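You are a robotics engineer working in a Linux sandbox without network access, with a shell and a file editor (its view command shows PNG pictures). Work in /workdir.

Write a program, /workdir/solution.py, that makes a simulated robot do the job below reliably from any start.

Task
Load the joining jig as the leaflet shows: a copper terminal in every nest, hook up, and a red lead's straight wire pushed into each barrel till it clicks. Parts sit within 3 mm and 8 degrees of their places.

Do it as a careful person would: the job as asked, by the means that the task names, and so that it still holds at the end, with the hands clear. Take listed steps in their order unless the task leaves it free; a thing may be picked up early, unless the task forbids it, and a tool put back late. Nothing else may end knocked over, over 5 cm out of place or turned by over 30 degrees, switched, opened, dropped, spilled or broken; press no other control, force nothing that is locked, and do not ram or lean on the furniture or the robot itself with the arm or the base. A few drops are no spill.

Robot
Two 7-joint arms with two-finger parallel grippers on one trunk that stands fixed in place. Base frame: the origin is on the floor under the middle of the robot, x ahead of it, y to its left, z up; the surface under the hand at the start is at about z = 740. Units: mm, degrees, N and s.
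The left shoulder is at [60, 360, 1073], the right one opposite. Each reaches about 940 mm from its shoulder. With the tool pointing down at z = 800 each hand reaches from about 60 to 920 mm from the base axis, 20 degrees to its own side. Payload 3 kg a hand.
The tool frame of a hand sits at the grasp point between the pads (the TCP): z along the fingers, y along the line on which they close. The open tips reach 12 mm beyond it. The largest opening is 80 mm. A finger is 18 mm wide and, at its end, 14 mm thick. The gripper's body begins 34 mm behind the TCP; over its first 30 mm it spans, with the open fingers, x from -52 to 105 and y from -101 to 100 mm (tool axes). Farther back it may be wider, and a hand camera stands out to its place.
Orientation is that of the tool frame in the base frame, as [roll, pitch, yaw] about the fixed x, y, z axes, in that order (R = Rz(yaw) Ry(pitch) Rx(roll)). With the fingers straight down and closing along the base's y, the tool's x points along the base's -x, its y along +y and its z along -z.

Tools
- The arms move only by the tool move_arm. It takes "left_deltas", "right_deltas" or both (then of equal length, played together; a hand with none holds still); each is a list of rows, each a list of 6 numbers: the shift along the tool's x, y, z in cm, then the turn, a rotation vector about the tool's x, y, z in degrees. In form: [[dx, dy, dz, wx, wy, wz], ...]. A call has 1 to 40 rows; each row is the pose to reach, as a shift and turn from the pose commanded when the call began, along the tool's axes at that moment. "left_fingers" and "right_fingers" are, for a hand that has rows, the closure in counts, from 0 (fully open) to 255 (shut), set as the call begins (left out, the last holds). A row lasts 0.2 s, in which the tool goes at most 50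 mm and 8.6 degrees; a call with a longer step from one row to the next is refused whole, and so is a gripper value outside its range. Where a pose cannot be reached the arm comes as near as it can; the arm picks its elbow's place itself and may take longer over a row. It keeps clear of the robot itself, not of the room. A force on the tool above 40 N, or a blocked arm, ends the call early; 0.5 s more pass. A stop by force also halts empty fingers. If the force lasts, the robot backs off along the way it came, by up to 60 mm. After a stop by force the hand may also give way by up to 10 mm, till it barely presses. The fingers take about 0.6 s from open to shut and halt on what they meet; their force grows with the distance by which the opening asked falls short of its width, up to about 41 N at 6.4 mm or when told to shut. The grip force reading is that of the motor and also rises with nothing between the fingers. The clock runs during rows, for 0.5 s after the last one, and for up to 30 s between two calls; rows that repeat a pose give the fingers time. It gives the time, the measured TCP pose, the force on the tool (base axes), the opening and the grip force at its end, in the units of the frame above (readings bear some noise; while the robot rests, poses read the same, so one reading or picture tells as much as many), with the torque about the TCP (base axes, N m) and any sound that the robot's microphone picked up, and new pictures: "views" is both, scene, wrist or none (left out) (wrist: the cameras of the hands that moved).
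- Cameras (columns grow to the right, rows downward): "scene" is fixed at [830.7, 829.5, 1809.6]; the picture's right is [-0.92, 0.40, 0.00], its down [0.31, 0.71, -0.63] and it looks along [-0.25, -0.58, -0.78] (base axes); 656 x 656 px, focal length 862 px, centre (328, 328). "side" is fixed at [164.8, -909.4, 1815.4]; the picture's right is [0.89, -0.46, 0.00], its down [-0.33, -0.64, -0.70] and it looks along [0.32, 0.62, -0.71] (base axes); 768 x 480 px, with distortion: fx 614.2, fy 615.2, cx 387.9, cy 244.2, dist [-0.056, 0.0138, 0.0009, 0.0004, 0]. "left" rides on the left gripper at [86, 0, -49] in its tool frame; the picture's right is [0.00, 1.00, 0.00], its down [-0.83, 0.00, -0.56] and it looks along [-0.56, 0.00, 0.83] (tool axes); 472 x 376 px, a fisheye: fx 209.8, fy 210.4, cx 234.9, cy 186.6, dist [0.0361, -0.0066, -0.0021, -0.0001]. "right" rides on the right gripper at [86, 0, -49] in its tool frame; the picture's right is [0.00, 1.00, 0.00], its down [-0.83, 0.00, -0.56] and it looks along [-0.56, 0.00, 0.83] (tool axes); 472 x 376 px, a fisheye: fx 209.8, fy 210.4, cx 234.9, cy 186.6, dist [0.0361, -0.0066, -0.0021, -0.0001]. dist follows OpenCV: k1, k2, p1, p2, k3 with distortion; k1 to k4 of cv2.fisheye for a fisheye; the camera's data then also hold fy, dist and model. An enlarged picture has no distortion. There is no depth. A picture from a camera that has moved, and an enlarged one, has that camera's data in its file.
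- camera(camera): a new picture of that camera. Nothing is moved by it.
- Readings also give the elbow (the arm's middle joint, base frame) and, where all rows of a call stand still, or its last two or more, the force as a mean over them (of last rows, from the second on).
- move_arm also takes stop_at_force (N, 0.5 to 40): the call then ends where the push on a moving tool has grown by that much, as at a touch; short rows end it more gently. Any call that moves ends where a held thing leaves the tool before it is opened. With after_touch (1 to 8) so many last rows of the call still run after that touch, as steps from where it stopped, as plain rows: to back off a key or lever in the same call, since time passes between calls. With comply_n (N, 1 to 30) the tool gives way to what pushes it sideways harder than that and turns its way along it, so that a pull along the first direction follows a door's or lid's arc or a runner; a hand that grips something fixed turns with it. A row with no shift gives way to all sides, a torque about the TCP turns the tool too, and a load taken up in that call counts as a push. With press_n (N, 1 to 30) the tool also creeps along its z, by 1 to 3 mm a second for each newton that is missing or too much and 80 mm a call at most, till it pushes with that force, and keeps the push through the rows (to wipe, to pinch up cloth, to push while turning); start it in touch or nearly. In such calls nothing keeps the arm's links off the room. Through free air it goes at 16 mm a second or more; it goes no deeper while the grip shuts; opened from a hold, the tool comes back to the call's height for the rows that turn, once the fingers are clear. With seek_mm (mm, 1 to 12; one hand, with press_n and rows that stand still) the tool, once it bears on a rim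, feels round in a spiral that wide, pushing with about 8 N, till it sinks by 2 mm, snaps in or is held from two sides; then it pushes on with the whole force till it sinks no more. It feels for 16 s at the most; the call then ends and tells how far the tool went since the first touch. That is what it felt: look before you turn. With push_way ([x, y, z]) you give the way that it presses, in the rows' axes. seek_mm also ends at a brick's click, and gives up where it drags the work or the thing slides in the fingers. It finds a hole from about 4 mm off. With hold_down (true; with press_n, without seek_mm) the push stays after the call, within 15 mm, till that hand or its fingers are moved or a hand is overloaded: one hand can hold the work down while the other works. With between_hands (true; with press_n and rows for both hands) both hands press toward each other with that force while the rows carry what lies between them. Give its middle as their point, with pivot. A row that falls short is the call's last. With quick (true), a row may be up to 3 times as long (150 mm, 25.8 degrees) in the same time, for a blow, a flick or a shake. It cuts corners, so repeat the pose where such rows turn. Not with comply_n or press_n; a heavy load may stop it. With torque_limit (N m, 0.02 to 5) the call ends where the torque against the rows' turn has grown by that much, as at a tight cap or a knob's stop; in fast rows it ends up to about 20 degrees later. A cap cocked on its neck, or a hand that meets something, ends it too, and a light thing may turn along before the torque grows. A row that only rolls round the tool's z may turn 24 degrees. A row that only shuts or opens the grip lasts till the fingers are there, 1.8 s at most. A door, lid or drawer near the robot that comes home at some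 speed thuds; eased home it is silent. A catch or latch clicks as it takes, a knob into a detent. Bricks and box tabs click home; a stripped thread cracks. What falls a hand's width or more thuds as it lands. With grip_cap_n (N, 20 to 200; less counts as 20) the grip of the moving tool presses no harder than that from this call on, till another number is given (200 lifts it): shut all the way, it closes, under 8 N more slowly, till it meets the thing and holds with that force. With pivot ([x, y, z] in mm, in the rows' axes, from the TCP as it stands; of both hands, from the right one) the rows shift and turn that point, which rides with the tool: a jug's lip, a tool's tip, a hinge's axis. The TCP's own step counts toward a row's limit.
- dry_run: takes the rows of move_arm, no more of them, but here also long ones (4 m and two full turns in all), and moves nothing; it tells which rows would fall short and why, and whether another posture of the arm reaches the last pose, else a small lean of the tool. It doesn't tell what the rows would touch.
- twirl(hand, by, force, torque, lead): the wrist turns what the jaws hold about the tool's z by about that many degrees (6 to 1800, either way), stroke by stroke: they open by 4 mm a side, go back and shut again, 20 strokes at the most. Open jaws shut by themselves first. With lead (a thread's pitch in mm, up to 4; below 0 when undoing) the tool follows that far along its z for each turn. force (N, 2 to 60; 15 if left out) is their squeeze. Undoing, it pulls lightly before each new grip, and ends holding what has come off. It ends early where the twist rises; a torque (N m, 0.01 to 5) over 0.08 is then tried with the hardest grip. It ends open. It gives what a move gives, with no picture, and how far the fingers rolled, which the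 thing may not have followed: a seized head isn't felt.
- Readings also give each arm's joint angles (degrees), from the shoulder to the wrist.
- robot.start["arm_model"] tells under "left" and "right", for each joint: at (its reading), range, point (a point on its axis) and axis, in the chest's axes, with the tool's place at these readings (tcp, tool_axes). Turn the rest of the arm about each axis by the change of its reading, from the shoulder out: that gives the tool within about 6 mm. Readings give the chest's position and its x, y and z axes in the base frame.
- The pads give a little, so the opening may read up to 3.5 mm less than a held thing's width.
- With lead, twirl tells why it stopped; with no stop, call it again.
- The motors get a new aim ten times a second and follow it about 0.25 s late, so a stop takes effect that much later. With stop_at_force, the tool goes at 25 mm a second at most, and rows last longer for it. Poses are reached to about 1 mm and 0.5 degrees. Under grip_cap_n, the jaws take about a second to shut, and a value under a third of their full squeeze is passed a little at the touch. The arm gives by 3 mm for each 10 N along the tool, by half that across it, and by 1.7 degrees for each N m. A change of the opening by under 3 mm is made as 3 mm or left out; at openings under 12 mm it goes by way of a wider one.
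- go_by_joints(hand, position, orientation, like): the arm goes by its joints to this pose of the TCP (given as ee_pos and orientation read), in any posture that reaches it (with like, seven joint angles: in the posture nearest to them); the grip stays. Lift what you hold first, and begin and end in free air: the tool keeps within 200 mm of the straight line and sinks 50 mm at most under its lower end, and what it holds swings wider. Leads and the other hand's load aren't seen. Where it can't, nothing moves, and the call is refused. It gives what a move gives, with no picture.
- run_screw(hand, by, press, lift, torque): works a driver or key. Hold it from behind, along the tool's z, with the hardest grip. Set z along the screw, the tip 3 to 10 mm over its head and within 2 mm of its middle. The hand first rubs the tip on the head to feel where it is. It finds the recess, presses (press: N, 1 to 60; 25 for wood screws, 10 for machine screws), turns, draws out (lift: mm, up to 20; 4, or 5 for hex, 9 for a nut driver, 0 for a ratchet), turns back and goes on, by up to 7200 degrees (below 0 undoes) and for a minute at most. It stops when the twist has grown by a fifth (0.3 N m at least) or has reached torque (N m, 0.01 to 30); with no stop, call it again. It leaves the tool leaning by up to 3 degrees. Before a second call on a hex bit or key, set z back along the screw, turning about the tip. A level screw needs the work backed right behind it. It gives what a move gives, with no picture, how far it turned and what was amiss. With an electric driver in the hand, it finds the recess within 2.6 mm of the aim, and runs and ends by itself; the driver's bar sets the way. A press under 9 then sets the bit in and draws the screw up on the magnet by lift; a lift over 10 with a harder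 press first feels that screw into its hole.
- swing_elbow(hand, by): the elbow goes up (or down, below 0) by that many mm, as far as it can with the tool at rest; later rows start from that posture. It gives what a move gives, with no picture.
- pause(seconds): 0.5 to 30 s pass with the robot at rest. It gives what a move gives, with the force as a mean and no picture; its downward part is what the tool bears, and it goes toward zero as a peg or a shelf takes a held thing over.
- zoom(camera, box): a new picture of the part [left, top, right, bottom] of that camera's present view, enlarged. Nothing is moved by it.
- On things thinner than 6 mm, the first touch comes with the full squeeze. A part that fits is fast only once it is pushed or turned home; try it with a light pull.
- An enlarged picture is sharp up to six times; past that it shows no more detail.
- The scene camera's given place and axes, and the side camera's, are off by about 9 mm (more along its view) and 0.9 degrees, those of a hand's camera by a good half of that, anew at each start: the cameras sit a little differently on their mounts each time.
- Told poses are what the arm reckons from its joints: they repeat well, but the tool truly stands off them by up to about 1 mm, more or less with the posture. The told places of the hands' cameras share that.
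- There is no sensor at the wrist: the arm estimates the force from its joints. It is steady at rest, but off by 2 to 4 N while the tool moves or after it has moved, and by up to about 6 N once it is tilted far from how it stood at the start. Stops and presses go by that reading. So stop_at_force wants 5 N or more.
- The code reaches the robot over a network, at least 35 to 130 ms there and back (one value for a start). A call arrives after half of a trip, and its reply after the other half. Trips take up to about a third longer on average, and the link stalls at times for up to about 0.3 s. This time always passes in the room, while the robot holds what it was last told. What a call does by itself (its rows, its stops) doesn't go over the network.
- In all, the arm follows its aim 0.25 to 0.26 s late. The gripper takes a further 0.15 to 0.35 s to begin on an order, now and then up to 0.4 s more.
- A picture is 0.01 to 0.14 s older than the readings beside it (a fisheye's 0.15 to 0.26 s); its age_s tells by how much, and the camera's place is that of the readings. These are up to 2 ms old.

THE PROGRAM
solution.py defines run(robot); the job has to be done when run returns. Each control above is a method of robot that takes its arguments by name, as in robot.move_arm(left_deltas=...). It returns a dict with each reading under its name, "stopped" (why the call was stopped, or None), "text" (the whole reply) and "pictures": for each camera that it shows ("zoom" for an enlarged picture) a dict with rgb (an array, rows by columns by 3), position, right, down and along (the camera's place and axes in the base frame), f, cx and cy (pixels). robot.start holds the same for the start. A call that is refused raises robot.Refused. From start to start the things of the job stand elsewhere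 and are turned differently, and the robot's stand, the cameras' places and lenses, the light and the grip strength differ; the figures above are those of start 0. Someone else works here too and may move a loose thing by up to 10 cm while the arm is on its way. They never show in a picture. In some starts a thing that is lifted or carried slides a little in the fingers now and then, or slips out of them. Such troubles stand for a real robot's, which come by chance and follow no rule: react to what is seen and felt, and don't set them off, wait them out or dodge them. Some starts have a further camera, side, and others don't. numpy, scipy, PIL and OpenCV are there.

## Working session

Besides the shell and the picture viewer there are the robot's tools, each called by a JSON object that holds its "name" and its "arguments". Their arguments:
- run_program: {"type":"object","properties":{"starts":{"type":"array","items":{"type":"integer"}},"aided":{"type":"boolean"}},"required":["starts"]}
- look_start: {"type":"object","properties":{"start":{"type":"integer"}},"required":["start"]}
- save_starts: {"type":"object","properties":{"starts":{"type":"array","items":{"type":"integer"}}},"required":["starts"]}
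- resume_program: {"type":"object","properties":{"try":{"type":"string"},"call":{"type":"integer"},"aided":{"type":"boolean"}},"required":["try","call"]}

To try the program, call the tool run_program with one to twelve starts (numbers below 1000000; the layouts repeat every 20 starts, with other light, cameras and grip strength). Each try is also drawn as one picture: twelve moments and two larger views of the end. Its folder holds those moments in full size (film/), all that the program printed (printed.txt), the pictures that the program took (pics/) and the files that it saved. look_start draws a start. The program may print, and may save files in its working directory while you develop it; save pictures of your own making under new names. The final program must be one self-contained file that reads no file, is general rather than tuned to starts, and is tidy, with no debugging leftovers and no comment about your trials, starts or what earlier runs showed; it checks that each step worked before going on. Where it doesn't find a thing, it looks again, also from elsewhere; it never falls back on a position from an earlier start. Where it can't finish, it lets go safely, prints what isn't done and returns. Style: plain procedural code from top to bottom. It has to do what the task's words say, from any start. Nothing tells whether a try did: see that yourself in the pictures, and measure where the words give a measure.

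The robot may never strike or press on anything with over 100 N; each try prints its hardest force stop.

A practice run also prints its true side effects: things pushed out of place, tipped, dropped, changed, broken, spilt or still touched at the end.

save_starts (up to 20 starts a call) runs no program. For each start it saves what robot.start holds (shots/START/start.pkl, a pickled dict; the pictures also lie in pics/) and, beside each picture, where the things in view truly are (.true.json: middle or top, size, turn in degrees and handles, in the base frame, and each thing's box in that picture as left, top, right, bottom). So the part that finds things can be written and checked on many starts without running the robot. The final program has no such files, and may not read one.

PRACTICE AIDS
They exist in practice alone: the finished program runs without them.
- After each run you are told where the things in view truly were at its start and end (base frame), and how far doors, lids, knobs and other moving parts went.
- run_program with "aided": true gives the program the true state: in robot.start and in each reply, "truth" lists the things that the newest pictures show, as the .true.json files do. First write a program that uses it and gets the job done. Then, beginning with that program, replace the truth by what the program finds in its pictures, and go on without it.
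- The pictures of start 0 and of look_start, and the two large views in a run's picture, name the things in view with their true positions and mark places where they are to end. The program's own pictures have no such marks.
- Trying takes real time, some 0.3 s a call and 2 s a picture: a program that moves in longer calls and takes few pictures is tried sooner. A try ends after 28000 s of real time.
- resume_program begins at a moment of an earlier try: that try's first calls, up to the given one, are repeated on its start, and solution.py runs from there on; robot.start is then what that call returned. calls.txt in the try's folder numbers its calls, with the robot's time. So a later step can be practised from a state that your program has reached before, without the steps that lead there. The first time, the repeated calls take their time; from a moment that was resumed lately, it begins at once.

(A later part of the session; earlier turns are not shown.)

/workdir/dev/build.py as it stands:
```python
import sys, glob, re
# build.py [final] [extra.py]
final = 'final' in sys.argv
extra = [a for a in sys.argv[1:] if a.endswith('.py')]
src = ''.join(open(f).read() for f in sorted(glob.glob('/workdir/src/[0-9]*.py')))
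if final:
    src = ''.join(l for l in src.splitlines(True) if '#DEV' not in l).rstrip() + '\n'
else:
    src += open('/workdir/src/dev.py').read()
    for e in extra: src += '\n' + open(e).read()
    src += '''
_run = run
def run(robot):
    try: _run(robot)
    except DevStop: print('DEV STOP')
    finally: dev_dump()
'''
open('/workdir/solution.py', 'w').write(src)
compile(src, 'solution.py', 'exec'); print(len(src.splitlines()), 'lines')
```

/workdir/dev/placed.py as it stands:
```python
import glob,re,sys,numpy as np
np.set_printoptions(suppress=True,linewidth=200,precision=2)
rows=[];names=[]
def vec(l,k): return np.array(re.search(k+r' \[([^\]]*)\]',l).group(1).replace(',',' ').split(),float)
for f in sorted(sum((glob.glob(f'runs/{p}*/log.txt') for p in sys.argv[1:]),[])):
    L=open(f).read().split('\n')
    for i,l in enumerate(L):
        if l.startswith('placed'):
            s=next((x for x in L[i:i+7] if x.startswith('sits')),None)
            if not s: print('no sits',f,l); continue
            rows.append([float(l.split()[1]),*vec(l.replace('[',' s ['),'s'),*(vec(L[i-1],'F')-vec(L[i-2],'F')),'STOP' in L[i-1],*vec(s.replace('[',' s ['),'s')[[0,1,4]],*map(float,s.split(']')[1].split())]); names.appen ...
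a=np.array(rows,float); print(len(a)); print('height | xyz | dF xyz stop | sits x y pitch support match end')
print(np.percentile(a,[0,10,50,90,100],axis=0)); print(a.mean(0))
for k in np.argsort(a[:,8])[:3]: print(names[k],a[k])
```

{"name": "run_program", "arguments": {"starts": [117,118,119,120,121,122,123,124,125,126,127,129]}}

```text
start 117: the program ran to its end; ended at 462 s after 353 calls; force stops 0; side effects: none; picture: runs/027_start117/film.png
truly, at the start (base frame, mm): large copper terminal middle [449.0, 192.0, 747.0], turned -61.0 degrees; large copper terminal middle [547.0, 296.0, 747.0], turned -132.0 degrees; large copper terminal middle [501.0, 349.0, 747.0], turned -49.0 degrees; large copper terminal middle [688.0, 171.0, 747.0], turned -105.0 degrees; large copper terminal middle [577.0, 228.0, 747.0], turned -77.0 degrees; large copper terminal middle [589.0, 342.0, 747.0], turned -87.0 degrees; large copper terminal middle [658.0, 228.0, 747.0], turned -120.0 degrees; large copper terminal middle [778.0, 167.0, 747.0], turned -71.0 degrees; large copper terminal middle [780.0, 228.0, 747.0], turned -87.0 degrees; thick red lead middle [476.0, -229.0, 746.0], turned -89.0 degrees; thick red lead middle [478.0, -289.0, 746.0], turned -75.0 degrees; thick red lead middle [506.0, -376.0, 746.0], turned -67.0 degrees; thick red lead middle [611.0, -277.0, 746.0], turned -93.0 degrees; thick red lead middle [588.0, -328.0, 746.0], turned -108.0 degrees; thick red lead middle [589.0, -434.0, 746.0], turned -69.0 degrees; thick red lead middle [811.0, -177.0, 746.0], turned -107.0 degrees
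truly, at the end (base frame, mm): large copper terminal middle [604.0, -180.0, 759.0], turned -90.0 degrees; large copper terminal middle [604.0, -100.0, 759.0], turned -90.0 degrees; large copper terminal middle [604.0, -20.0, 759.0], turned -90.0 degrees; large copper terminal middle [604.0, -60.0, 759.0], turned -90.0 degrees; large copper terminal middle [604.0, -139.0, 759.0], turned -90.0 degrees; large copper terminal middle [604.0, 61.0, 759.0], turned -90.0 degrees; large copper terminal middle [604.0, 20.0, 759.0], turned -90.0 degrees; large copper terminal middle [604.0, 100.0, 759.0], turned -90.0 degrees; large copper terminal middle [604.0, 141.0, 759.0], turned -90.0 degrees; thick red lead middle [565.0, -182.0, 757.0], turned -90.0 degrees; thick red lead middle [565.0, -102.0, 757.0], turned -90.0 degrees; thick red lead middle [565.0, 18.0, 757.0], turned -90.0 degrees; thick red lead middle [565.0, -62.0, 757.0], turned -90.0 degrees; thick red lead middle [565.0, 58.0, 757.0], turned -90.0 degrees; thick red lead middle [565.0, 98.0, 757.0], turned -90.0 degrees; thick red lead middle [565.0, -142.0, 757.0], turned -90.0 degrees
Every terminal is seated.
Every lead is seated.
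real time 372 cpu 19 calls 353 pictures 98 clock 461.6

start 118: the program ran to its end; ended at 508 s after 388 calls; force stops 0; side effects: none; picture: runs/027_start118/film.png
truly, at the start (base frame, mm): large copper terminal middle [555.0, 135.0, 747.0], turned -93.0 degrees; large copper terminal middle [593.0, 201.0, 747.0], turned -108.0 degrees; large copper terminal middle [498.0, 216.0, 747.0], turned -72.0 degrees; large copper terminal middle [657.0, 127.0, 747.0], turned -103.0 degrees; large copper terminal middle [663.0, 179.0, 747.0], turned -135.0 degrees; large copper terminal middle [664.0, 274.0, 747.0], turned -90.0 degrees; large copper terminal middle [797.0, 92.0, 747.0], turned -82.0 degrees; large copper terminal middle [857.0, 194.0, 747.0], turned -74.0 degrees; large copper terminal middle [877.0, 117.0, 747.0], turned -80.0 degrees; thick red lead middle [493.0, -246.0, 746.0], turned -88.0 degrees; thick red lead middle [585.0, -439.0, 746.0], turned -88.0 degrees; thick red lead middle [483.0, -413.0, 746.0], turned -106.0 degrees; thick red lead middle [594.0, -386.0, 746.0], turned -76.0 degrees; thick red lead middle [758.0, -310.0, 746.0], turned -129.0 degrees; thick red lead middle [617.0, -503.0, 746.0], turned -94.0 degrees; thick red lead middle [720.0, -373.0, 746.0], turned -66.0 degrees
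truly, at the end (base frame, mm): large copper terminal middle [654.0, -200.0, 759.0], turned -90.0 degrees; large copper terminal middle [654.0, -80.0, 759.0], turned -90.0 degrees; large copper terminal middle [654.0, -120.0, 759.0], turned -90.0 degrees; large copper terminal middle [654.0, 0.0, 759.0], turned -90.0 degrees; large copper terminal middle [654.0, -40.0, 759.0], turned -90.0 degrees; large copper terminal middle [654.0, 40.0, 759.0], turned -90.0 degrees; large copper terminal middle [654.0, -160.0, 759.0], turned -90.0 degrees; large copper terminal middle [654.0, -240.0, 759.0], turned -90.0 degrees; large copper terminal middle [654.0, -280.0, 759.0], turned -90.0 degrees; thick red lead middle [615.0, -282.0, 757.0], turned -90.0 degrees; thick red lead middle [615.0, -162.0, 757.0], turned -90.0 degrees; thick red lead middle [615.0, -242.0, 757.0], turned -90.0 degrees; thick red lead middle [615.0, -202.0, 757.0], turned -90.0 degrees; thick red lead middle [615.0, -122.0, 757.0], turned -90.0 degrees; thick red lead middle [615.0, -42.0, 757.0], turned -90.0 degrees; thick red lead middle [615.0, -82.0, 757.0], turned -90.0 degrees
Every terminal is seated.
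Every lead is seated.
real time 412 cpu 20 calls 388 pictures 104 clock 508.0

start 119: the program ran to its end; ended at 537 s after 403 calls; force stops 0; side effects: none; picture: runs/027_start119/film.png
truly, at the start (base frame, mm): large copper terminal middle [525.0, 206.0, 747.0], turned -82.0 degrees; large copper terminal middle [490.0, 132.0, 747.0], turned -115.0 degrees; large copper terminal middle [572.0, 271.0, 747.0], turned -71.0 degrees; large copper terminal middle [601.0, 172.0, 747.0], turned -50.0 degrees; large copper terminal middle [637.0, 236.0, 747.0], turned -107.0 degrees; large copper terminal middle [647.0, 331.0, 747.0], turned -85.0 degrees; large copper terminal middle [728.0, 184.0, 747.0], turned -97.0 degrees; large copper terminal middle [820.0, 245.0, 747.0], turned -76.0 degrees; large copper terminal middle [822.0, 294.0, 747.0], turned -111.0 degrees; thick red lead middle [483.0, -204.0, 746.0], turned -69.0 degrees; thick red lead middle [490.0, -331.0, 746.0], turned -65.0 degrees; thick red lead middle [511.0, -451.0, 746.0], turned -82.0 degrees; thick red lead middle [584.0, -320.0, 746.0], turned -111.0 degrees; thick red lead middle [597.0, -403.0, 746.0], turned -108.0 degrees; thick red lead middle [690.0, -419.0, 746.0], turned -76.0 degrees; thick red lead middle [866.0, -314.0, 746.0], turned -64.0 degrees
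truly, at the end (base frame, mm): large copper terminal middle [654.0, -150.0, 759.0], turned -90.0 degrees; large copper terminal middle [654.0, -230.0, 759.0], turned -90.0 degrees; large copper terminal middle [654.0, -70.0, 759.0], turned -90.0 degrees; large copper terminal middle [654.0, -110.0, 759.0], turned -91.0 degrees; large copper terminal middle [654.0, -30.0, 759.0], turned -90.0 degrees; large copper terminal middle [654.0, 10.0, 759.0], turned -90.0 degrees; large copper terminal middle [654.0, -190.0, 759.0], turned -90.0 degrees; large copper terminal middle [654.0, 50.0, 759.0], turned -90.0 degrees; large copper terminal middle [654.0, 90.0, 759.0], turned -90.0 degrees; thick red lead middle [615.0, -192.0, 757.0], turned -90.0 degrees; thick red lead middle [615.0, -152.0, 757.0], turned -90.0 degrees; thick red lead middle [615.0, -72.0, 757.0], turned -90.0 degrees; thick red lead middle [615.0, -112.0, 757.0], turned -91.0 degrees; thick red lead middle [615.0, -32.0, 757.0], turned -90.0 degrees; thick red lead middle [615.0, 48.0, 757.0], turned -90.0 degrees; thick red lead middle [615.0, -232.0, 757.0], turned -90.0 degrees
Trouble: the part slipped out of the fingers.
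Every terminal is seated.
Every lead is seated.
real time 417 cpu 22 calls 403 pictures 115 clock 537.1

start 120: the program ran to its end; ended at 507 s after 382 calls; force stops 0; side effects: none; picture: runs/027_start120/film.png
truly, at the start (base frame, mm): large copper terminal middle [430.0, 199.0, 747.0], turned -109.0 degrees; large copper terminal middle [498.0, 250.0, 747.0], turned -108.0 degrees; large copper terminal middle [534.0, 368.0, 747.0], turned -46.0 degrees; large copper terminal middle [572.0, 225.0, 747.0], turned -101.0 degrees; large copper terminal middle [539.0, 304.0, 747.0], turned -111.0 degrees; large copper terminal middle [649.0, 262.0, 747.0], turned -61.0 degrees; large copper terminal middle [787.0, 226.0, 747.0], turned -117.0 degrees; large copper terminal middle [780.0, 310.0, 747.0], turned -59.0 degrees; large copper terminal middle [686.0, 324.0, 747.0], turned -113.0 degrees; thick red lead middle [520.0, -284.0, 746.0], turned -94.0 degrees; thick red lead middle [517.0, -334.0, 746.0], turned -107.0 degrees; thick red lead middle [499.0, -412.0, 746.0], turned -88.0 degrees; thick red lead middle [693.0, -213.0, 746.0], turned -96.0 degrees; thick red lead middle [597.0, -277.0, 746.0], turned -137.0 degrees; thick red lead middle [599.0, -420.0, 746.0], turned -127.0 degrees; thick red lead middle [672.0, -276.0, 746.0], turned -70.0 degrees
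truly, at the end (base frame, mm): large copper terminal middle [604.0, -140.0, 759.0], turned -90.0 degrees; large copper terminal middle [604.0, -99.0, 759.0], turned -90.0 degrees; large copper terminal middle [604.0, 60.0, 759.0], turned -90.0 degrees; large copper terminal middle [604.0, -60.0, 759.0], turned -90.0 degrees; large copper terminal middle [604.0, -19.0, 759.0], turned -90.0 degrees; large copper terminal middle [604.0, 20.0, 759.0], turned -90.0 degrees; large copper terminal middle [604.0, 100.0, 759.0], turned -90.0 degrees; large copper terminal middle [604.0, 140.0, 759.0], turned -90.0 degrees; large copper terminal middle [604.0, -180.0, 759.0], turned -90.0 degrees; thick red lead middle [565.0, -182.0, 757.0], turned -90.0 degrees; thick red lead middle [565.0, -142.0, 757.0], turned -90.0 degrees; thick red lead middle [565.0, 18.0, 757.0], turned -90.0 degrees; thick red lead middle [565.0, -62.0, 757.0], turned -90.0 degrees; thick red lead middle [565.0, -101.0, 757.0], turned -90.0 degrees; thick red lead middle [565.0, 99.0, 757.0], turned -90.0 degrees; thick red lead middle [565.0, -21.0, 757.0], turned -90.0 degrees
Trouble: the part slipped out of the fingers.
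Every terminal is seated.
Every lead is seated.
real time 395 cpu 21 calls 382 pictures 108 clock 506.7

start 121: the program ran to its end; ended at 519 s after 374 calls; force stops 0; side effects: none; picture: runs/027_start121/film.png
truly, at the start (base frame, mm): large copper terminal middle [553.0, 181.0, 747.0], turned -116.0 degrees; large copper terminal middle [642.0, 237.0, 747.0], turned -112.0 degrees; large copper terminal middle [651.0, 337.0, 747.0], turned -105.0 degrees; large copper terminal middle [742.0, 233.0, 747.0], turned -76.0 degrees; large copper terminal middle [742.0, 301.0, 747.0], turned -79.0 degrees; large copper terminal middle [626.0, 281.0, 747.0], turned -59.0 degrees; large copper terminal middle [831.0, 207.0, 747.0], turned -95.0 degrees; large copper terminal middle [902.0, 169.0, 747.0], turned -38.0 degrees; large copper terminal middle [788.0, 380.0, 747.0], turned -104.0 degrees; thick red lead middle [507.0, -144.0, 746.0], turned -58.0 degrees; thick red lead middle [637.0, -268.0, 746.0], turned -102.0 degrees; thick red lead middle [519.0, -298.0, 746.0], turned -59.0 degrees; thick red lead middle [841.0, -180.0, 746.0], turned -100.0 degrees; thick red lead middle [610.0, -370.0, 746.0], turned -63.0 degrees; thick red lead middle [691.0, -398.0, 746.0], turned -83.0 degrees; thick red lead middle [721.0, -277.0, 746.0], turned -51.0 degrees
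truly, at the end (base frame, mm): large copper terminal middle [704.0, -140.0, 759.0], turned -90.0 degrees; large copper terminal middle [704.0, -59.0, 759.0], turned -90.0 degrees; large copper terminal middle [704.0, 60.0, 759.0], turned -90.0 degrees; large copper terminal middle [704.0, 21.0, 759.0], turned -90.0 degrees; large copper terminal middle [704.0, 101.0, 759.0], turned -90.0 degrees; large copper terminal middle [704.0, -20.0, 759.0], turned -90.0 degrees; large copper terminal middle [704.0, -100.0, 759.0], turned -90.0 degrees; large copper terminal middle [704.0, -180.0, 759.0], turned -90.0 degrees; large copper terminal middle [704.0, 141.0, 759.0], turned -90.0 degrees; thick red lead middle [665.0, -182.0, 757.0], turned -90.0 degrees; thick red lead middle [665.0, -61.0, 757.0], turned -90.0 degrees; thick red lead middle [665.0, -102.0, 757.0], turned -90.0 degrees; thick red lead middle [665.0, -142.0, 757.0], turned -90.0 degrees; thick red lead middle [665.0, -22.0, 757.0], turned -90.0 degrees; thick red lead middle [665.0, 99.0, 757.0], turned -90.0 degrees; thick red lead middle [665.0, 19.0, 757.0], turned -90.0 degrees
Every terminal is seated.
Every lead is seated.
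real time 406 cpu 20 calls 374 pictures 101 clock 518.6

start 122: the program ran to its end; ended at 470 s after 360 calls; force stops 0; side effects: none; picture: runs/027_start122/film.png
truly, at the start (base frame, mm): large copper terminal middle [481.0, 147.0, 747.0], turned -106.0 degrees; large copper terminal middle [529.0, 228.0, 747.0], turned -80.0 degrees; large copper terminal middle [559.0, 284.0, 747.0], turned -86.0 degrees; large copper terminal middle [632.0, 168.0, 747.0], turned -101.0 degrees; large copper terminal middle [625.0, 242.0, 747.0], turned -127.0 degrees; large copper terminal middle [619.0, 304.0, 747.0], turned -105.0 degrees; large copper terminal middle [717.0, 213.0, 747.0], turned -95.0 degrees; large copper terminal middle [703.0, 253.0, 747.0], turned -78.0 degrees; large copper terminal middle [722.0, 313.0, 747.0], turned -107.0 degrees; thick red lead middle [427.0, -209.0, 746.0], turned -124.0 degrees; thick red lead middle [488.0, -330.0, 746.0], turned -64.0 degrees; thick red lead middle [438.0, -402.0, 746.0], turned -81.0 degrees; thick red lead middle [701.0, -248.0, 746.0], turned -65.0 degrees; thick red lead middle [556.0, -390.0, 746.0], turned -83.0 degrees; thick red lead middle [622.0, -471.0, 746.0], turned -126.0 degrees; thick red lead middle [750.0, -303.0, 746.0], turned -81.0 degrees
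truly, at the end (base frame, mm): large copper terminal middle [604.0, -230.0, 759.0], turned -89.0 degrees; large copper terminal middle [604.0, -190.0, 759.0], turned -90.0 degrees; large copper terminal middle [604.0, -110.0, 759.0], turned -90.0 degrees; large copper terminal middle [604.0, -150.0, 759.0], turned -90.0 degrees; large copper terminal middle [604.0, -70.0, 759.0], turned -90.0 degrees; large copper terminal middle [604.0, -30.0, 759.0], turned -90.0 degrees; large copper terminal middle [604.0, 10.0, 759.0], turned -90.0 degrees; large copper terminal middle [604.0, 50.0, 759.0], turned -90.0 degrees; large copper terminal middle [604.0, 90.0, 759.0], turned -90.0 degrees; thick red lead middle [565.0, -232.0, 757.0], turned -89.0 degrees; thick red lead middle [565.0, -192.0, 757.0], turned -90.0 degrees; thick red lead middle [565.0, -152.0, 757.0], turned -90.0 degrees; thick red lead middle [565.0, -112.0, 757.0], turned -90.0 degrees; thick red lead middle [565.0, -72.0, 757.0], turned -90.0 degrees; thick red lead middle [565.0, 48.0, 757.0], turned -90.0 degrees; thick red lead middle [565.0, -32.0, 757.0], turned -90.0 degrees
Every terminal is seated.
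Every lead is seated.
real time 380 cpu 19 calls 360 pictures 97 clock 469.7

start 123: the program ran to its end; ended at 501 s after 393 calls; force stops 0; side effects: none; picture: runs/027_start123/film.png
truly, at the start (base frame, mm): large copper terminal middle [567.0, 310.0, 747.0], turned -61.0 degrees; large copper terminal middle [583.0, 242.0, 747.0], turned -133.0 degrees; large copper terminal middle [576.0, 400.0, 747.0], turned -87.0 degrees; large copper terminal middle [679.0, 293.0, 747.0], turned -123.0 degrees; large copper terminal middle [745.0, 309.0, 747.0], turned -113.0 degrees; large copper terminal middle [662.0, 372.0, 747.0], turned -87.0 degrees; large copper terminal middle [785.0, 227.0, 747.0], turned -85.0 degrees; large copper terminal middle [739.0, 381.0, 747.0], turned -92.0 degrees; large copper terminal middle [800.0, 362.0, 747.0], turned -86.0 degrees; thick red lead middle [514.0, -167.0, 746.0], turned -98.0 degrees; thick red lead middle [616.0, -237.0, 746.0], turned -92.0 degrees; thick red lead middle [591.0, -318.0, 746.0], turned -120.0 degrees; thick red lead middle [830.0, -161.0, 746.0], turned -106.0 degrees; thick red lead middle [675.0, -287.0, 746.0], turned -79.0 degrees; thick red lead middle [682.0, -389.0, 746.0], turned -106.0 degrees; thick red lead middle [830.0, -236.0, 746.0], turned -84.0 degrees
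truly, at the end (base frame, mm): large copper terminal middle [704.0, -90.0, 759.0], turned -90.0 degrees; large copper terminal middle [704.0, -130.0, 759.0], turned -90.0 degrees; large copper terminal middle [704.0, -10.0, 759.0], turned -90.0 degrees; large copper terminal middle [704.0, -50.0, 759.0], turned -90.0 degrees; large copper terminal middle [704.0, 110.0, 759.0], turned -90.0 degrees; large copper terminal middle [704.0, 70.0, 759.0], turned -90.0 degrees; large copper terminal middle [704.0, 30.0, 759.0], turned -90.0 degrees; large copper terminal middle [704.0, 150.0, 759.0], turned -90.0 degrees; large copper terminal middle [704.0, 190.0, 759.0], turned -90.0 degrees; thick red lead middle [665.0, 188.0, 757.0], turned -90.0 degrees; thick red lead middle [665.0, -52.0, 757.0], turned -90.0 degrees; thick red lead middle [665.0, -12.0, 757.0], turned -90.0 degrees; thick red lead middle [665.0, -92.0, 757.0], turned -90.0 degrees; thick red lead middle [665.0, 28.0, 757.0], turned -90.0 degrees; thick red lead middle [665.0, 148.0, 757.0], turned -90.0 degrees; thick red lead middle [665.0, 68.0, 757.0], turned -90.0 degrees
Every terminal is seated.
Every lead is seated.
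real time 418 cpu 22 calls 393 pictures 113 clock 500.6

start 124: the program ran to its end; ended at 508 s after 384 calls; force stops 0; side effects: none; picture: runs/027_start124/film.png
truly, at the start (base frame, mm): large copper terminal middle [733.0, -5.0, 747.0], turned -127.0 degrees; large copper terminal middle [536.0, 173.0, 747.0], turned -80.0 degrees; large copper terminal middle [494.0, 218.0, 747.0], turned -92.0 degrees; large copper terminal middle [596.0, 165.0, 747.0], turned -121.0 degrees; large copper terminal middle [758.0, 70.0, 747.0], turned -119.0 degrees; large copper terminal middle [551.0, 255.0, 747.0], turned -77.0 degrees; large copper terminal middle [733.0, 140.0, 747.0], turned -118.0 degrees; large copper terminal middle [662.0, 148.0, 747.0], turned -70.0 degrees; large copper terminal middle [684.0, 272.0, 747.0], turned -112.0 degrees; thick red lead middle [517.0, -275.0, 746.0], turned -118.0 degrees; thick red lead middle [546.0, -395.0, 746.0], turned -92.0 degrees; thick red lead middle [544.0, -443.0, 746.0], turned -92.0 degrees; thick red lead middle [639.0, -374.0, 746.0], turned -118.0 degrees; thick red lead middle [671.0, -442.0, 746.0], turned -98.0 degrees; thick red lead middle [672.0, -504.0, 746.0], turned -64.0 degrees; thick red lead middle [761.0, -339.0, 746.0], turned -76.0 degrees
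truly, at the end (base frame, mm): large copper terminal middle [654.0, 0.0, 759.0], turned -90.0 degrees; large copper terminal middle [654.0, -160.0, 759.0], turned -90.0 degrees; large copper terminal middle [654.0, -240.0, 759.0], turned -90.0 degrees; large copper terminal middle [654.0, -120.0, 759.0], turned -90.0 degrees; large copper terminal middle [654.0, -80.0, 759.0], turned -90.0 degrees; large copper terminal middle [654.0, -280.0, 759.0], turned -90.0 degrees; large copper terminal middle [654.0, -40.0, 759.0], turned -90.0 degrees; large copper terminal middle [654.0, -200.0, 759.0], turned -90.0 degrees; large copper terminal middle [654.0, 40.0, 759.0], turned -90.0 degrees; thick red lead middle [615.0, -242.0, 757.0], turned -90.0 degrees; thick red lead middle [615.0, -202.0, 757.0], turned -90.0 degrees; thick red lead middle [615.0, -122.0, 757.0], turned -90.0 degrees; thick red lead middle [615.0, -162.0, 757.0], turned -90.0 degrees; thick red lead middle [615.0, -42.0, 757.0], turned -90.0 degrees; thick red lead middle [615.0, -2.0, 757.0], turned -90.0 degrees; thick red lead middle [615.0, -82.0, 757.0], turned -90.0 degrees
Trouble: the part slipped out of the fingers.
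Every terminal is seated.
Every lead is seated.
real time 413 cpu 21 calls 384 pictures 106 clock 507.4

start 125: the program ran to its end; ended at 484 s after 359 calls; force stops 0; side effects: none; picture: runs/027_start125/film.png
truly, at the start (base frame, mm): large copper terminal middle [500.0, 277.0, 747.0], turned -60.0 degrees; large copper terminal middle [481.0, 371.0, 747.0], turned -134.0 degrees; large copper terminal middle [438.0, 309.0, 747.0], turned -98.0 degrees; large copper terminal middle [576.0, 330.0, 747.0], turned -89.0 degrees; large copper terminal middle [705.0, 231.0, 747.0], turned -133.0 degrees; large copper terminal middle [548.0, 392.0, 747.0], turned -111.0 degrees; large copper terminal middle [640.0, 299.0, 747.0], turned -118.0 degrees; large copper terminal middle [785.0, 337.0, 747.0], turned -91.0 degrees; large copper terminal middle [577.0, 457.0, 747.0], turned -124.0 degrees; thick red lead middle [465.0, -136.0, 746.0], turned -107.0 degrees; thick red lead middle [486.0, -213.0, 746.0], turned -84.0 degrees; thick red lead middle [516.0, -294.0, 746.0], turned -114.0 degrees; thick red lead middle [721.0, -181.0, 746.0], turned -66.0 degrees; thick red lead middle [597.0, -230.0, 746.0], turned -82.0 degrees; thick red lead middle [515.0, -372.0, 746.0], turned -124.0 degrees; thick red lead middle [759.0, -238.0, 746.0], turned -85.0 degrees
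truly, at the end (base frame, mm): large copper terminal middle [604.0, -90.0, 759.0], turned -90.0 degrees; large copper terminal middle [604.0, -50.0, 759.0], turned -90.0 degrees; large copper terminal middle [604.0, -130.0, 759.0], turned -90.0 degrees; large copper terminal middle [604.0, -10.0, 759.0], turned -90.0 degrees; large copper terminal middle [604.0, 30.0, 759.0], turned -90.0 degrees; large copper terminal middle [604.0, 110.0, 759.0], turned -90.0 degrees; large copper terminal middle [604.0, 70.0, 759.0], turned -90.0 degrees; large copper terminal middle [604.0, 190.0, 759.0], turned -90.0 degrees; large copper terminal middle [604.0, 150.0, 759.0], turned -90.0 degrees; thick red lead middle [565.0, -132.0, 757.0], turned -90.0 degrees; thick red lead middle [565.0, -92.0, 757.0], turned -90.0 degrees; thick red lead middle [565.0, -52.0, 757.0], turned -90.0 degrees; thick red lead middle [565.0, 28.0, 757.0], turned -90.0 degrees; thick red lead middle [565.0, -12.0, 757.0], turned -90.0 degrees; thick red lead middle [565.0, 68.0, 757.0], turned -90.0 degrees; thick red lead middle [565.0, 148.0, 757.0], turned -90.0 degrees
Every terminal is seated.
Every lead is seated.
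real time 387 cpu 19 calls 359 pictures 100 clock 484.4

start 126: the program ran to its end; ended at 502 s after 391 calls; force stops 0; side effects: none; picture: runs/027_start126/film.png
truly, at the start (base frame, mm): large copper terminal middle [543.0, 153.0, 747.0], turned -63.0 degrees; large copper terminal middle [572.0, 321.0, 747.0], turned -73.0 degrees; large copper terminal middle [561.0, 419.0, 747.0], turned -82.0 degrees; large copper terminal middle [803.0, 204.0, 747.0], turned -88.0 degrees; large copper terminal middle [693.0, 318.0, 747.0], turned -100.0 degrees; large copper terminal middle [682.0, 448.0, 747.0], turned -94.0 degrees; large copper terminal middle [778.0, 266.0, 747.0], turned -110.0 degrees; large copper terminal middle [785.0, 341.0, 747.0], turned -63.0 degrees; large copper terminal middle [749.0, 425.0, 747.0], turned -121.0 degrees; thick red lead middle [513.0, -163.0, 746.0], turned -115.0 degrees; thick red lead middle [605.0, -282.0, 746.0], turned -109.0 degrees; thick red lead middle [646.0, -374.0, 746.0], turned -97.0 degrees; thick red lead middle [656.0, -225.0, 746.0], turned -92.0 degrees; thick red lead middle [814.0, -176.0, 746.0], turned -106.0 degrees; thick red lead middle [735.0, -241.0, 746.0], turned -104.0 degrees; thick red lead middle [857.0, -230.0, 746.0], turned -74.0 degrees
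truly, at the end (base frame, mm): large copper terminal middle [704.0, -130.0, 759.0], turned -90.0 degrees; large copper terminal middle [704.0, -90.0, 759.0], turned -90.0 degrees; large copper terminal middle [704.0, -50.0, 759.0], turned -90.0 degrees; large copper terminal middle [704.0, 30.0, 759.0], turned -90.0 degrees; large copper terminal middle [704.0, -10.0, 759.0], turned -90.0 degrees; large copper terminal middle [704.0, 150.0, 759.0], turned -90.0 degrees; large copper terminal middle [704.0, 70.0, 759.0], turned -90.0 degrees; large copper terminal middle [704.0, 110.0, 759.0], turned -90.0 degrees; large copper terminal middle [704.0, 190.0, 759.0], turned -90.0 degrees; thick red lead middle [665.0, 188.0, 757.0], turned -90.0 degrees; thick red lead middle [665.0, -12.0, 757.0], turned -90.0 degrees; thick red lead middle [665.0, 108.0, 757.0], turned -90.0 degrees; thick red lead middle [665.0, -52.0, 757.0], turned -90.0 degrees; thick red lead middle [665.0, 69.0, 757.0], turned -90.0 degrees; thick red lead middle [665.0, 28.0, 757.0], turned -90.0 degrees; thick red lead middle [665.0, -92.0, 757.0], turned -90.0 degrees
Every terminal is seated.
Every lead is seated.
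real time 404 cpu 22 calls 391 pictures 114 clock 502.2

start 127: the program ran to its end; ended at 475 s after 372 calls; force stops 0; side effects: none; picture: runs/027_start127/film.png
truly, at the start (base frame, mm): large copper terminal middle [438.0, 135.0, 747.0], turned -127.0 degrees; large copper terminal middle [682.0, 157.0, 747.0], turned -127.0 degrees; large copper terminal middle [434.0, 285.0, 747.0], turned -61.0 degrees; large copper terminal middle [586.0, 244.0, 747.0], turned -94.0 degrees; large copper terminal middle [560.0, 302.0, 747.0], turned -120.0 degrees; large copper terminal middle [628.0, 371.0, 747.0], turned -87.0 degrees; large copper terminal middle [649.0, 272.0, 747.0], turned -126.0 degrees; large copper terminal middle [645.0, 223.0, 747.0], turned -112.0 degrees; large copper terminal middle [829.0, 312.0, 747.0], turned -114.0 degrees; thick red lead middle [419.0, -231.0, 746.0], turned -112.0 degrees; thick red lead middle [502.0, -268.0, 746.0], turned -66.0 degrees; thick red lead middle [419.0, -386.0, 746.0], turned -79.0 degrees; thick red lead middle [713.0, -158.0, 746.0], turned -129.0 degrees; thick red lead middle [545.0, -363.0, 746.0], turned -126.0 degrees; thick red lead middle [626.0, -397.0, 746.0], turned -69.0 degrees; thick red lead middle [739.0, -226.0, 746.0], turned -75.0 degrees
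truly, at the end (base frame, mm): large copper terminal middle [604.0, -140.0, 759.0], turned -90.0 degrees; large copper terminal middle [604.0, -20.0, 759.0], turned -90.0 degrees; large copper terminal middle [604.0, -100.0, 759.0], turned -90.0 degrees; large copper terminal middle [604.0, -60.0, 759.0], turned -90.0 degrees; large copper terminal middle [604.0, 60.0, 759.0], turned -90.0 degrees; large copper terminal middle [604.0, 140.0, 759.0], turned -90.0 degrees; large copper terminal middle [604.0, 100.0, 759.0], turned -90.0 degrees; large copper terminal middle [604.0, 20.0, 759.0], turned -90.0 degrees; large copper terminal middle [604.0, -180.0, 759.0], turned -90.0 degrees; thick red lead middle [565.0, -182.0, 757.0], turned -90.0 degrees; thick red lead middle [565.0, -142.0, 757.0], turned -90.0 degrees; thick red lead middle [565.0, -102.0, 757.0], turned -90.0 degrees; thick red lead middle [565.0, -62.0, 757.0], turned -90.0 degrees; thick red lead middle [565.0, 18.0, 757.0], turned -90.0 degrees; thick red lead middle [565.0, 98.0, 757.0], turned -90.0 degrees; thick red lead middle [565.0, 58.0, 757.0], turned -90.0 degrees
Every terminal is seated.
Every lead is seated.
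real time 409 cpu 20 calls 372 pictures 101 clock 474.7

start 129: the program ran to its end; ended at 497 s after 370 calls; force stops 0; side effects: none; picture: runs/027_start129/film.png
truly, at the start (base frame, mm): large copper terminal middle [445.0, 151.0, 747.0], turned -95.0 degrees; large copper terminal middle [480.0, 293.0, 747.0], turned -111.0 degrees; large copper terminal middle [523.0, 249.0, 747.0], turned -111.0 degrees; large copper terminal middle [707.0, 162.0, 747.0], turned -85.0 degrees; large copper terminal middle [594.0, 297.0, 747.0], turned -114.0 degrees; large copper terminal middle [588.0, 252.0, 747.0], turned -86.0 degrees; large copper terminal middle [730.0, 131.0, 747.0], turned -93.0 degrees; large copper terminal middle [746.0, 198.0, 747.0], turned -80.0 degrees; large copper terminal middle [785.0, 261.0, 747.0], turned -132.0 degrees; thick red lead middle [440.0, -292.0, 746.0], turned -82.0 degrees; thick red lead middle [437.0, -357.0, 746.0], turned -94.0 degrees; thick red lead middle [543.0, -308.0, 746.0], turned -81.0 degrees; thick red lead middle [690.0, -204.0, 746.0], turned -118.0 degrees; thick red lead middle [622.0, -341.0, 746.0], turned -110.0 degrees; thick red lead middle [553.0, -392.0, 746.0], turned -109.0 degrees; thick red lead middle [634.0, -274.0, 746.0], turned -47.0 degrees
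truly, at the end (base frame, mm): large copper terminal middle [604.0, -180.0, 759.0], turned -90.0 degrees; large copper terminal middle [604.0, -100.0, 759.0], turned -90.0 degrees; large copper terminal middle [604.0, -140.0, 759.0], turned -90.0 degrees; large copper terminal middle [604.0, -20.0, 759.0], turned -90.0 degrees; large copper terminal middle [604.0, 60.0, 759.0], turned -90.0 degrees; large copper terminal middle [604.0, -60.0, 759.0], turned -90.0 degrees; large copper terminal middle [604.0, 20.0, 759.0], turned -90.0 degrees; large copper terminal middle [604.0, 100.0, 759.0], turned -90.0 degrees; large copper terminal middle [604.0, 140.0, 759.0], turned -90.0 degrees; thick red lead middle [565.0, -142.0, 757.0], turned -90.0 degrees; thick red lead middle [565.0, -102.0, 757.0], turned -90.0 degrees; thick red lead middle [565.0, -62.0, 757.0], turned -90.0 degrees; thick red lead middle [565.0, -22.0, 757.0], turned -90.0 degrees; thick red lead middle [565.0, 58.0, 757.0], turned -90.0 degrees; thick red lead middle [565.0, 98.0, 757.0], turned -90.0 degrees; thick red lead middle [565.0, 18.0, 757.0], turned -90.0 degrees
Every terminal is seated.
Every lead is seated.
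real time 396 cpu 20 calls 370 pictures 103 clock 496.8
```

```bash
cd /workdir; python3 dev/placed.py 027; grep -c "RETRY" runs/027*/log.txt | tr '\n' ' '; grep -h "^push" runs/027*/log.txt | grep True | awk '{print $4}' | sort -n | awk '{a[NR]=$1} END{print NR, a[1], a[int(NR/2)], a[NR]}'; grep -h "^push" runs/027*/log.txt | awk '{print $4}' | sort -n | tail -3; cat runs/027*/log.txt | grep -c "heard"; grep -h -o "heard[^']\{0,40\}" runs/027*/log.txt | sort | uniq -c | sort -rn | head; python3 -c "
from PIL import Image
im=Image.open('runs/027_start124/film.png'); print(im.size); im.thumbnail((1500,1500)); im.save('v/a.png')"
```

```text
108
height | xyz | dF xyz stop | sits x y pitch support match end
[[-0.9   0.09 -1.12  0.6  -4.3  -2.9  -1.2   0.   -0.48 -0.49 -5.04  0.61  0.88  0.85]
 [-0.27  0.46 -0.53  1.23 -2.5  -1.33 -0.53  0.   -0.29 -0.3  -3.08  0.66  0.91  0.96]
 [ 0.38  1.   -0.2   1.88 -0.5   0.15  0.6   0.   -0.02  0.02 -2.27  0.72  0.92  0.98]
 [ 1.51  1.53  0.19  3.01  0.96  1.23  3.4   0.    0.19  0.25 -1.17  0.78  0.93  1.  ]
 [ 2.81  1.91  0.44  4.31  3.3   2.1   4.5   1.    0.68  0.4   0.03  0.88  0.94  1.  ]]
[ 0.48  1.02 -0.2   1.98 -0.59  0.04  0.94  0.08 -0.04 -0.01 -2.24  0.72  0.92  0.97]
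027_start129:0 [-0.25  1.23 -0.28  1.25 -0.5  -0.7   0.    0.   -0.48 -0.17  0.03  0.71  0.92  0.97]
027_start129:1 [ 0.34  1.22  0.16  1.84 -0.2   0.8   1.    0.   -0.45 -0.23 -0.06  0.71  0.92  0.99]
027_start121:0 [-0.32  0.98 -0.12  1.18 -1.1   0.2   0.    0.   -0.4   0.23 -1.9   0.64  0.92  0.99]
runs/027_start117/log.txt:0 runs/027_start118/log.txt:0 runs/027_start119/log.txt:0 runs/027_start120/log.txt:0 runs/027_start121/log.txt:0 runs/027_start122/log.txt:0 runs/027_start123/log.txt:0 runs/027_start124/log.txt:0 runs/027_start125/log.txt:0 runs/027_start126/log.txt:0 runs/027_start127/log.txt:0 runs/027_start129/log.txt:0 108 3.6 10.2 19.9
17.8
18.2
19.9
108
    108 heard: snap
(1280, 1000)
```

View /workdir/v/a.png

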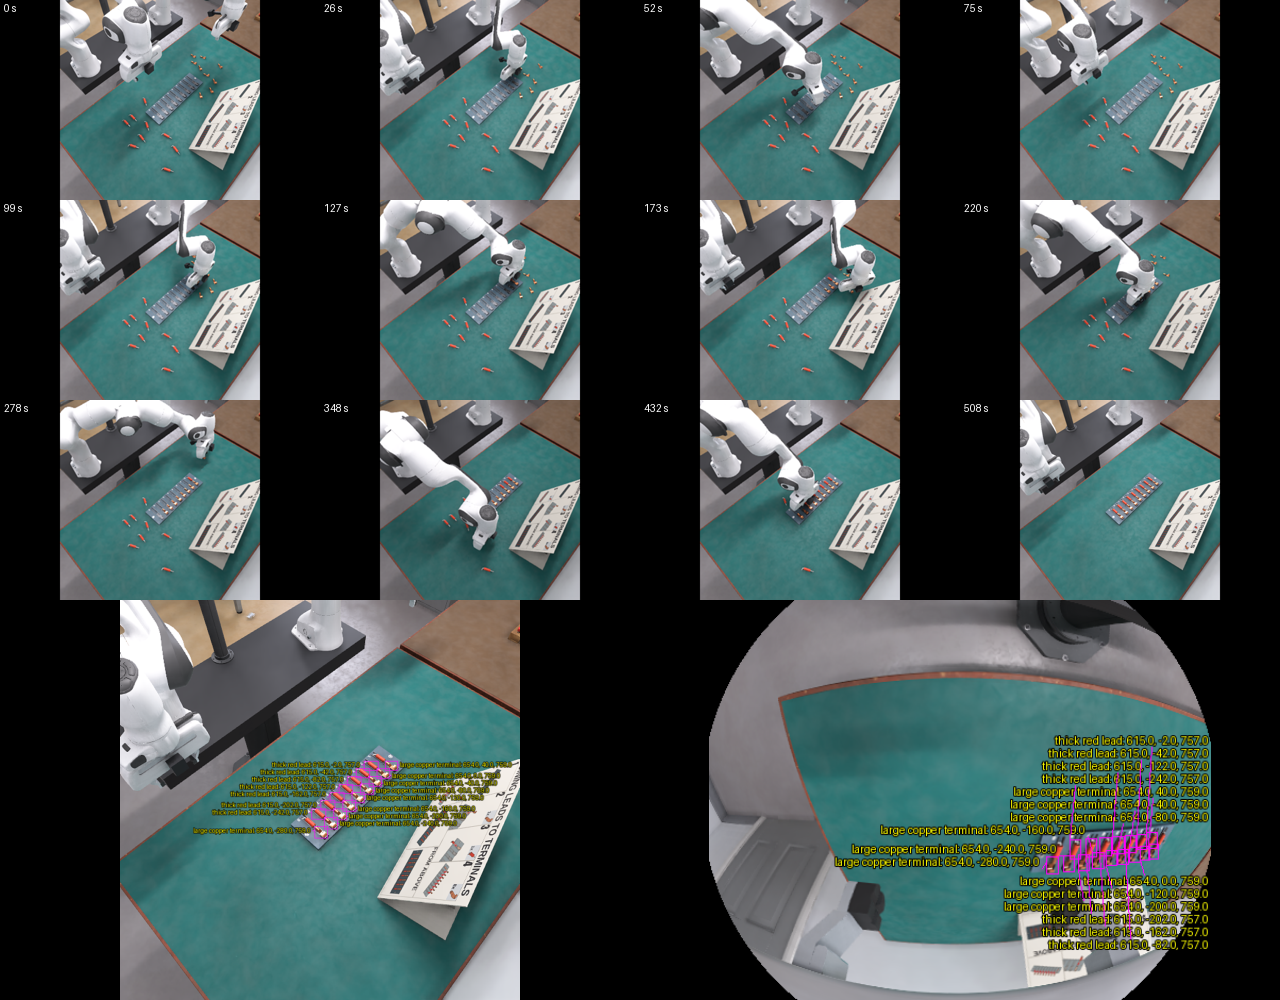

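```bash
cd /workdir && python3 dev/build.py final && wc solution.py && awk 'length > 120' solution.py | wc -l && grep -n -i -E "DEV|trial|start [0-9]|debug|run [0-9]" solution.py | head -20
```

```text
1723 lines
 1723 10612 79732 solution.py
0
```

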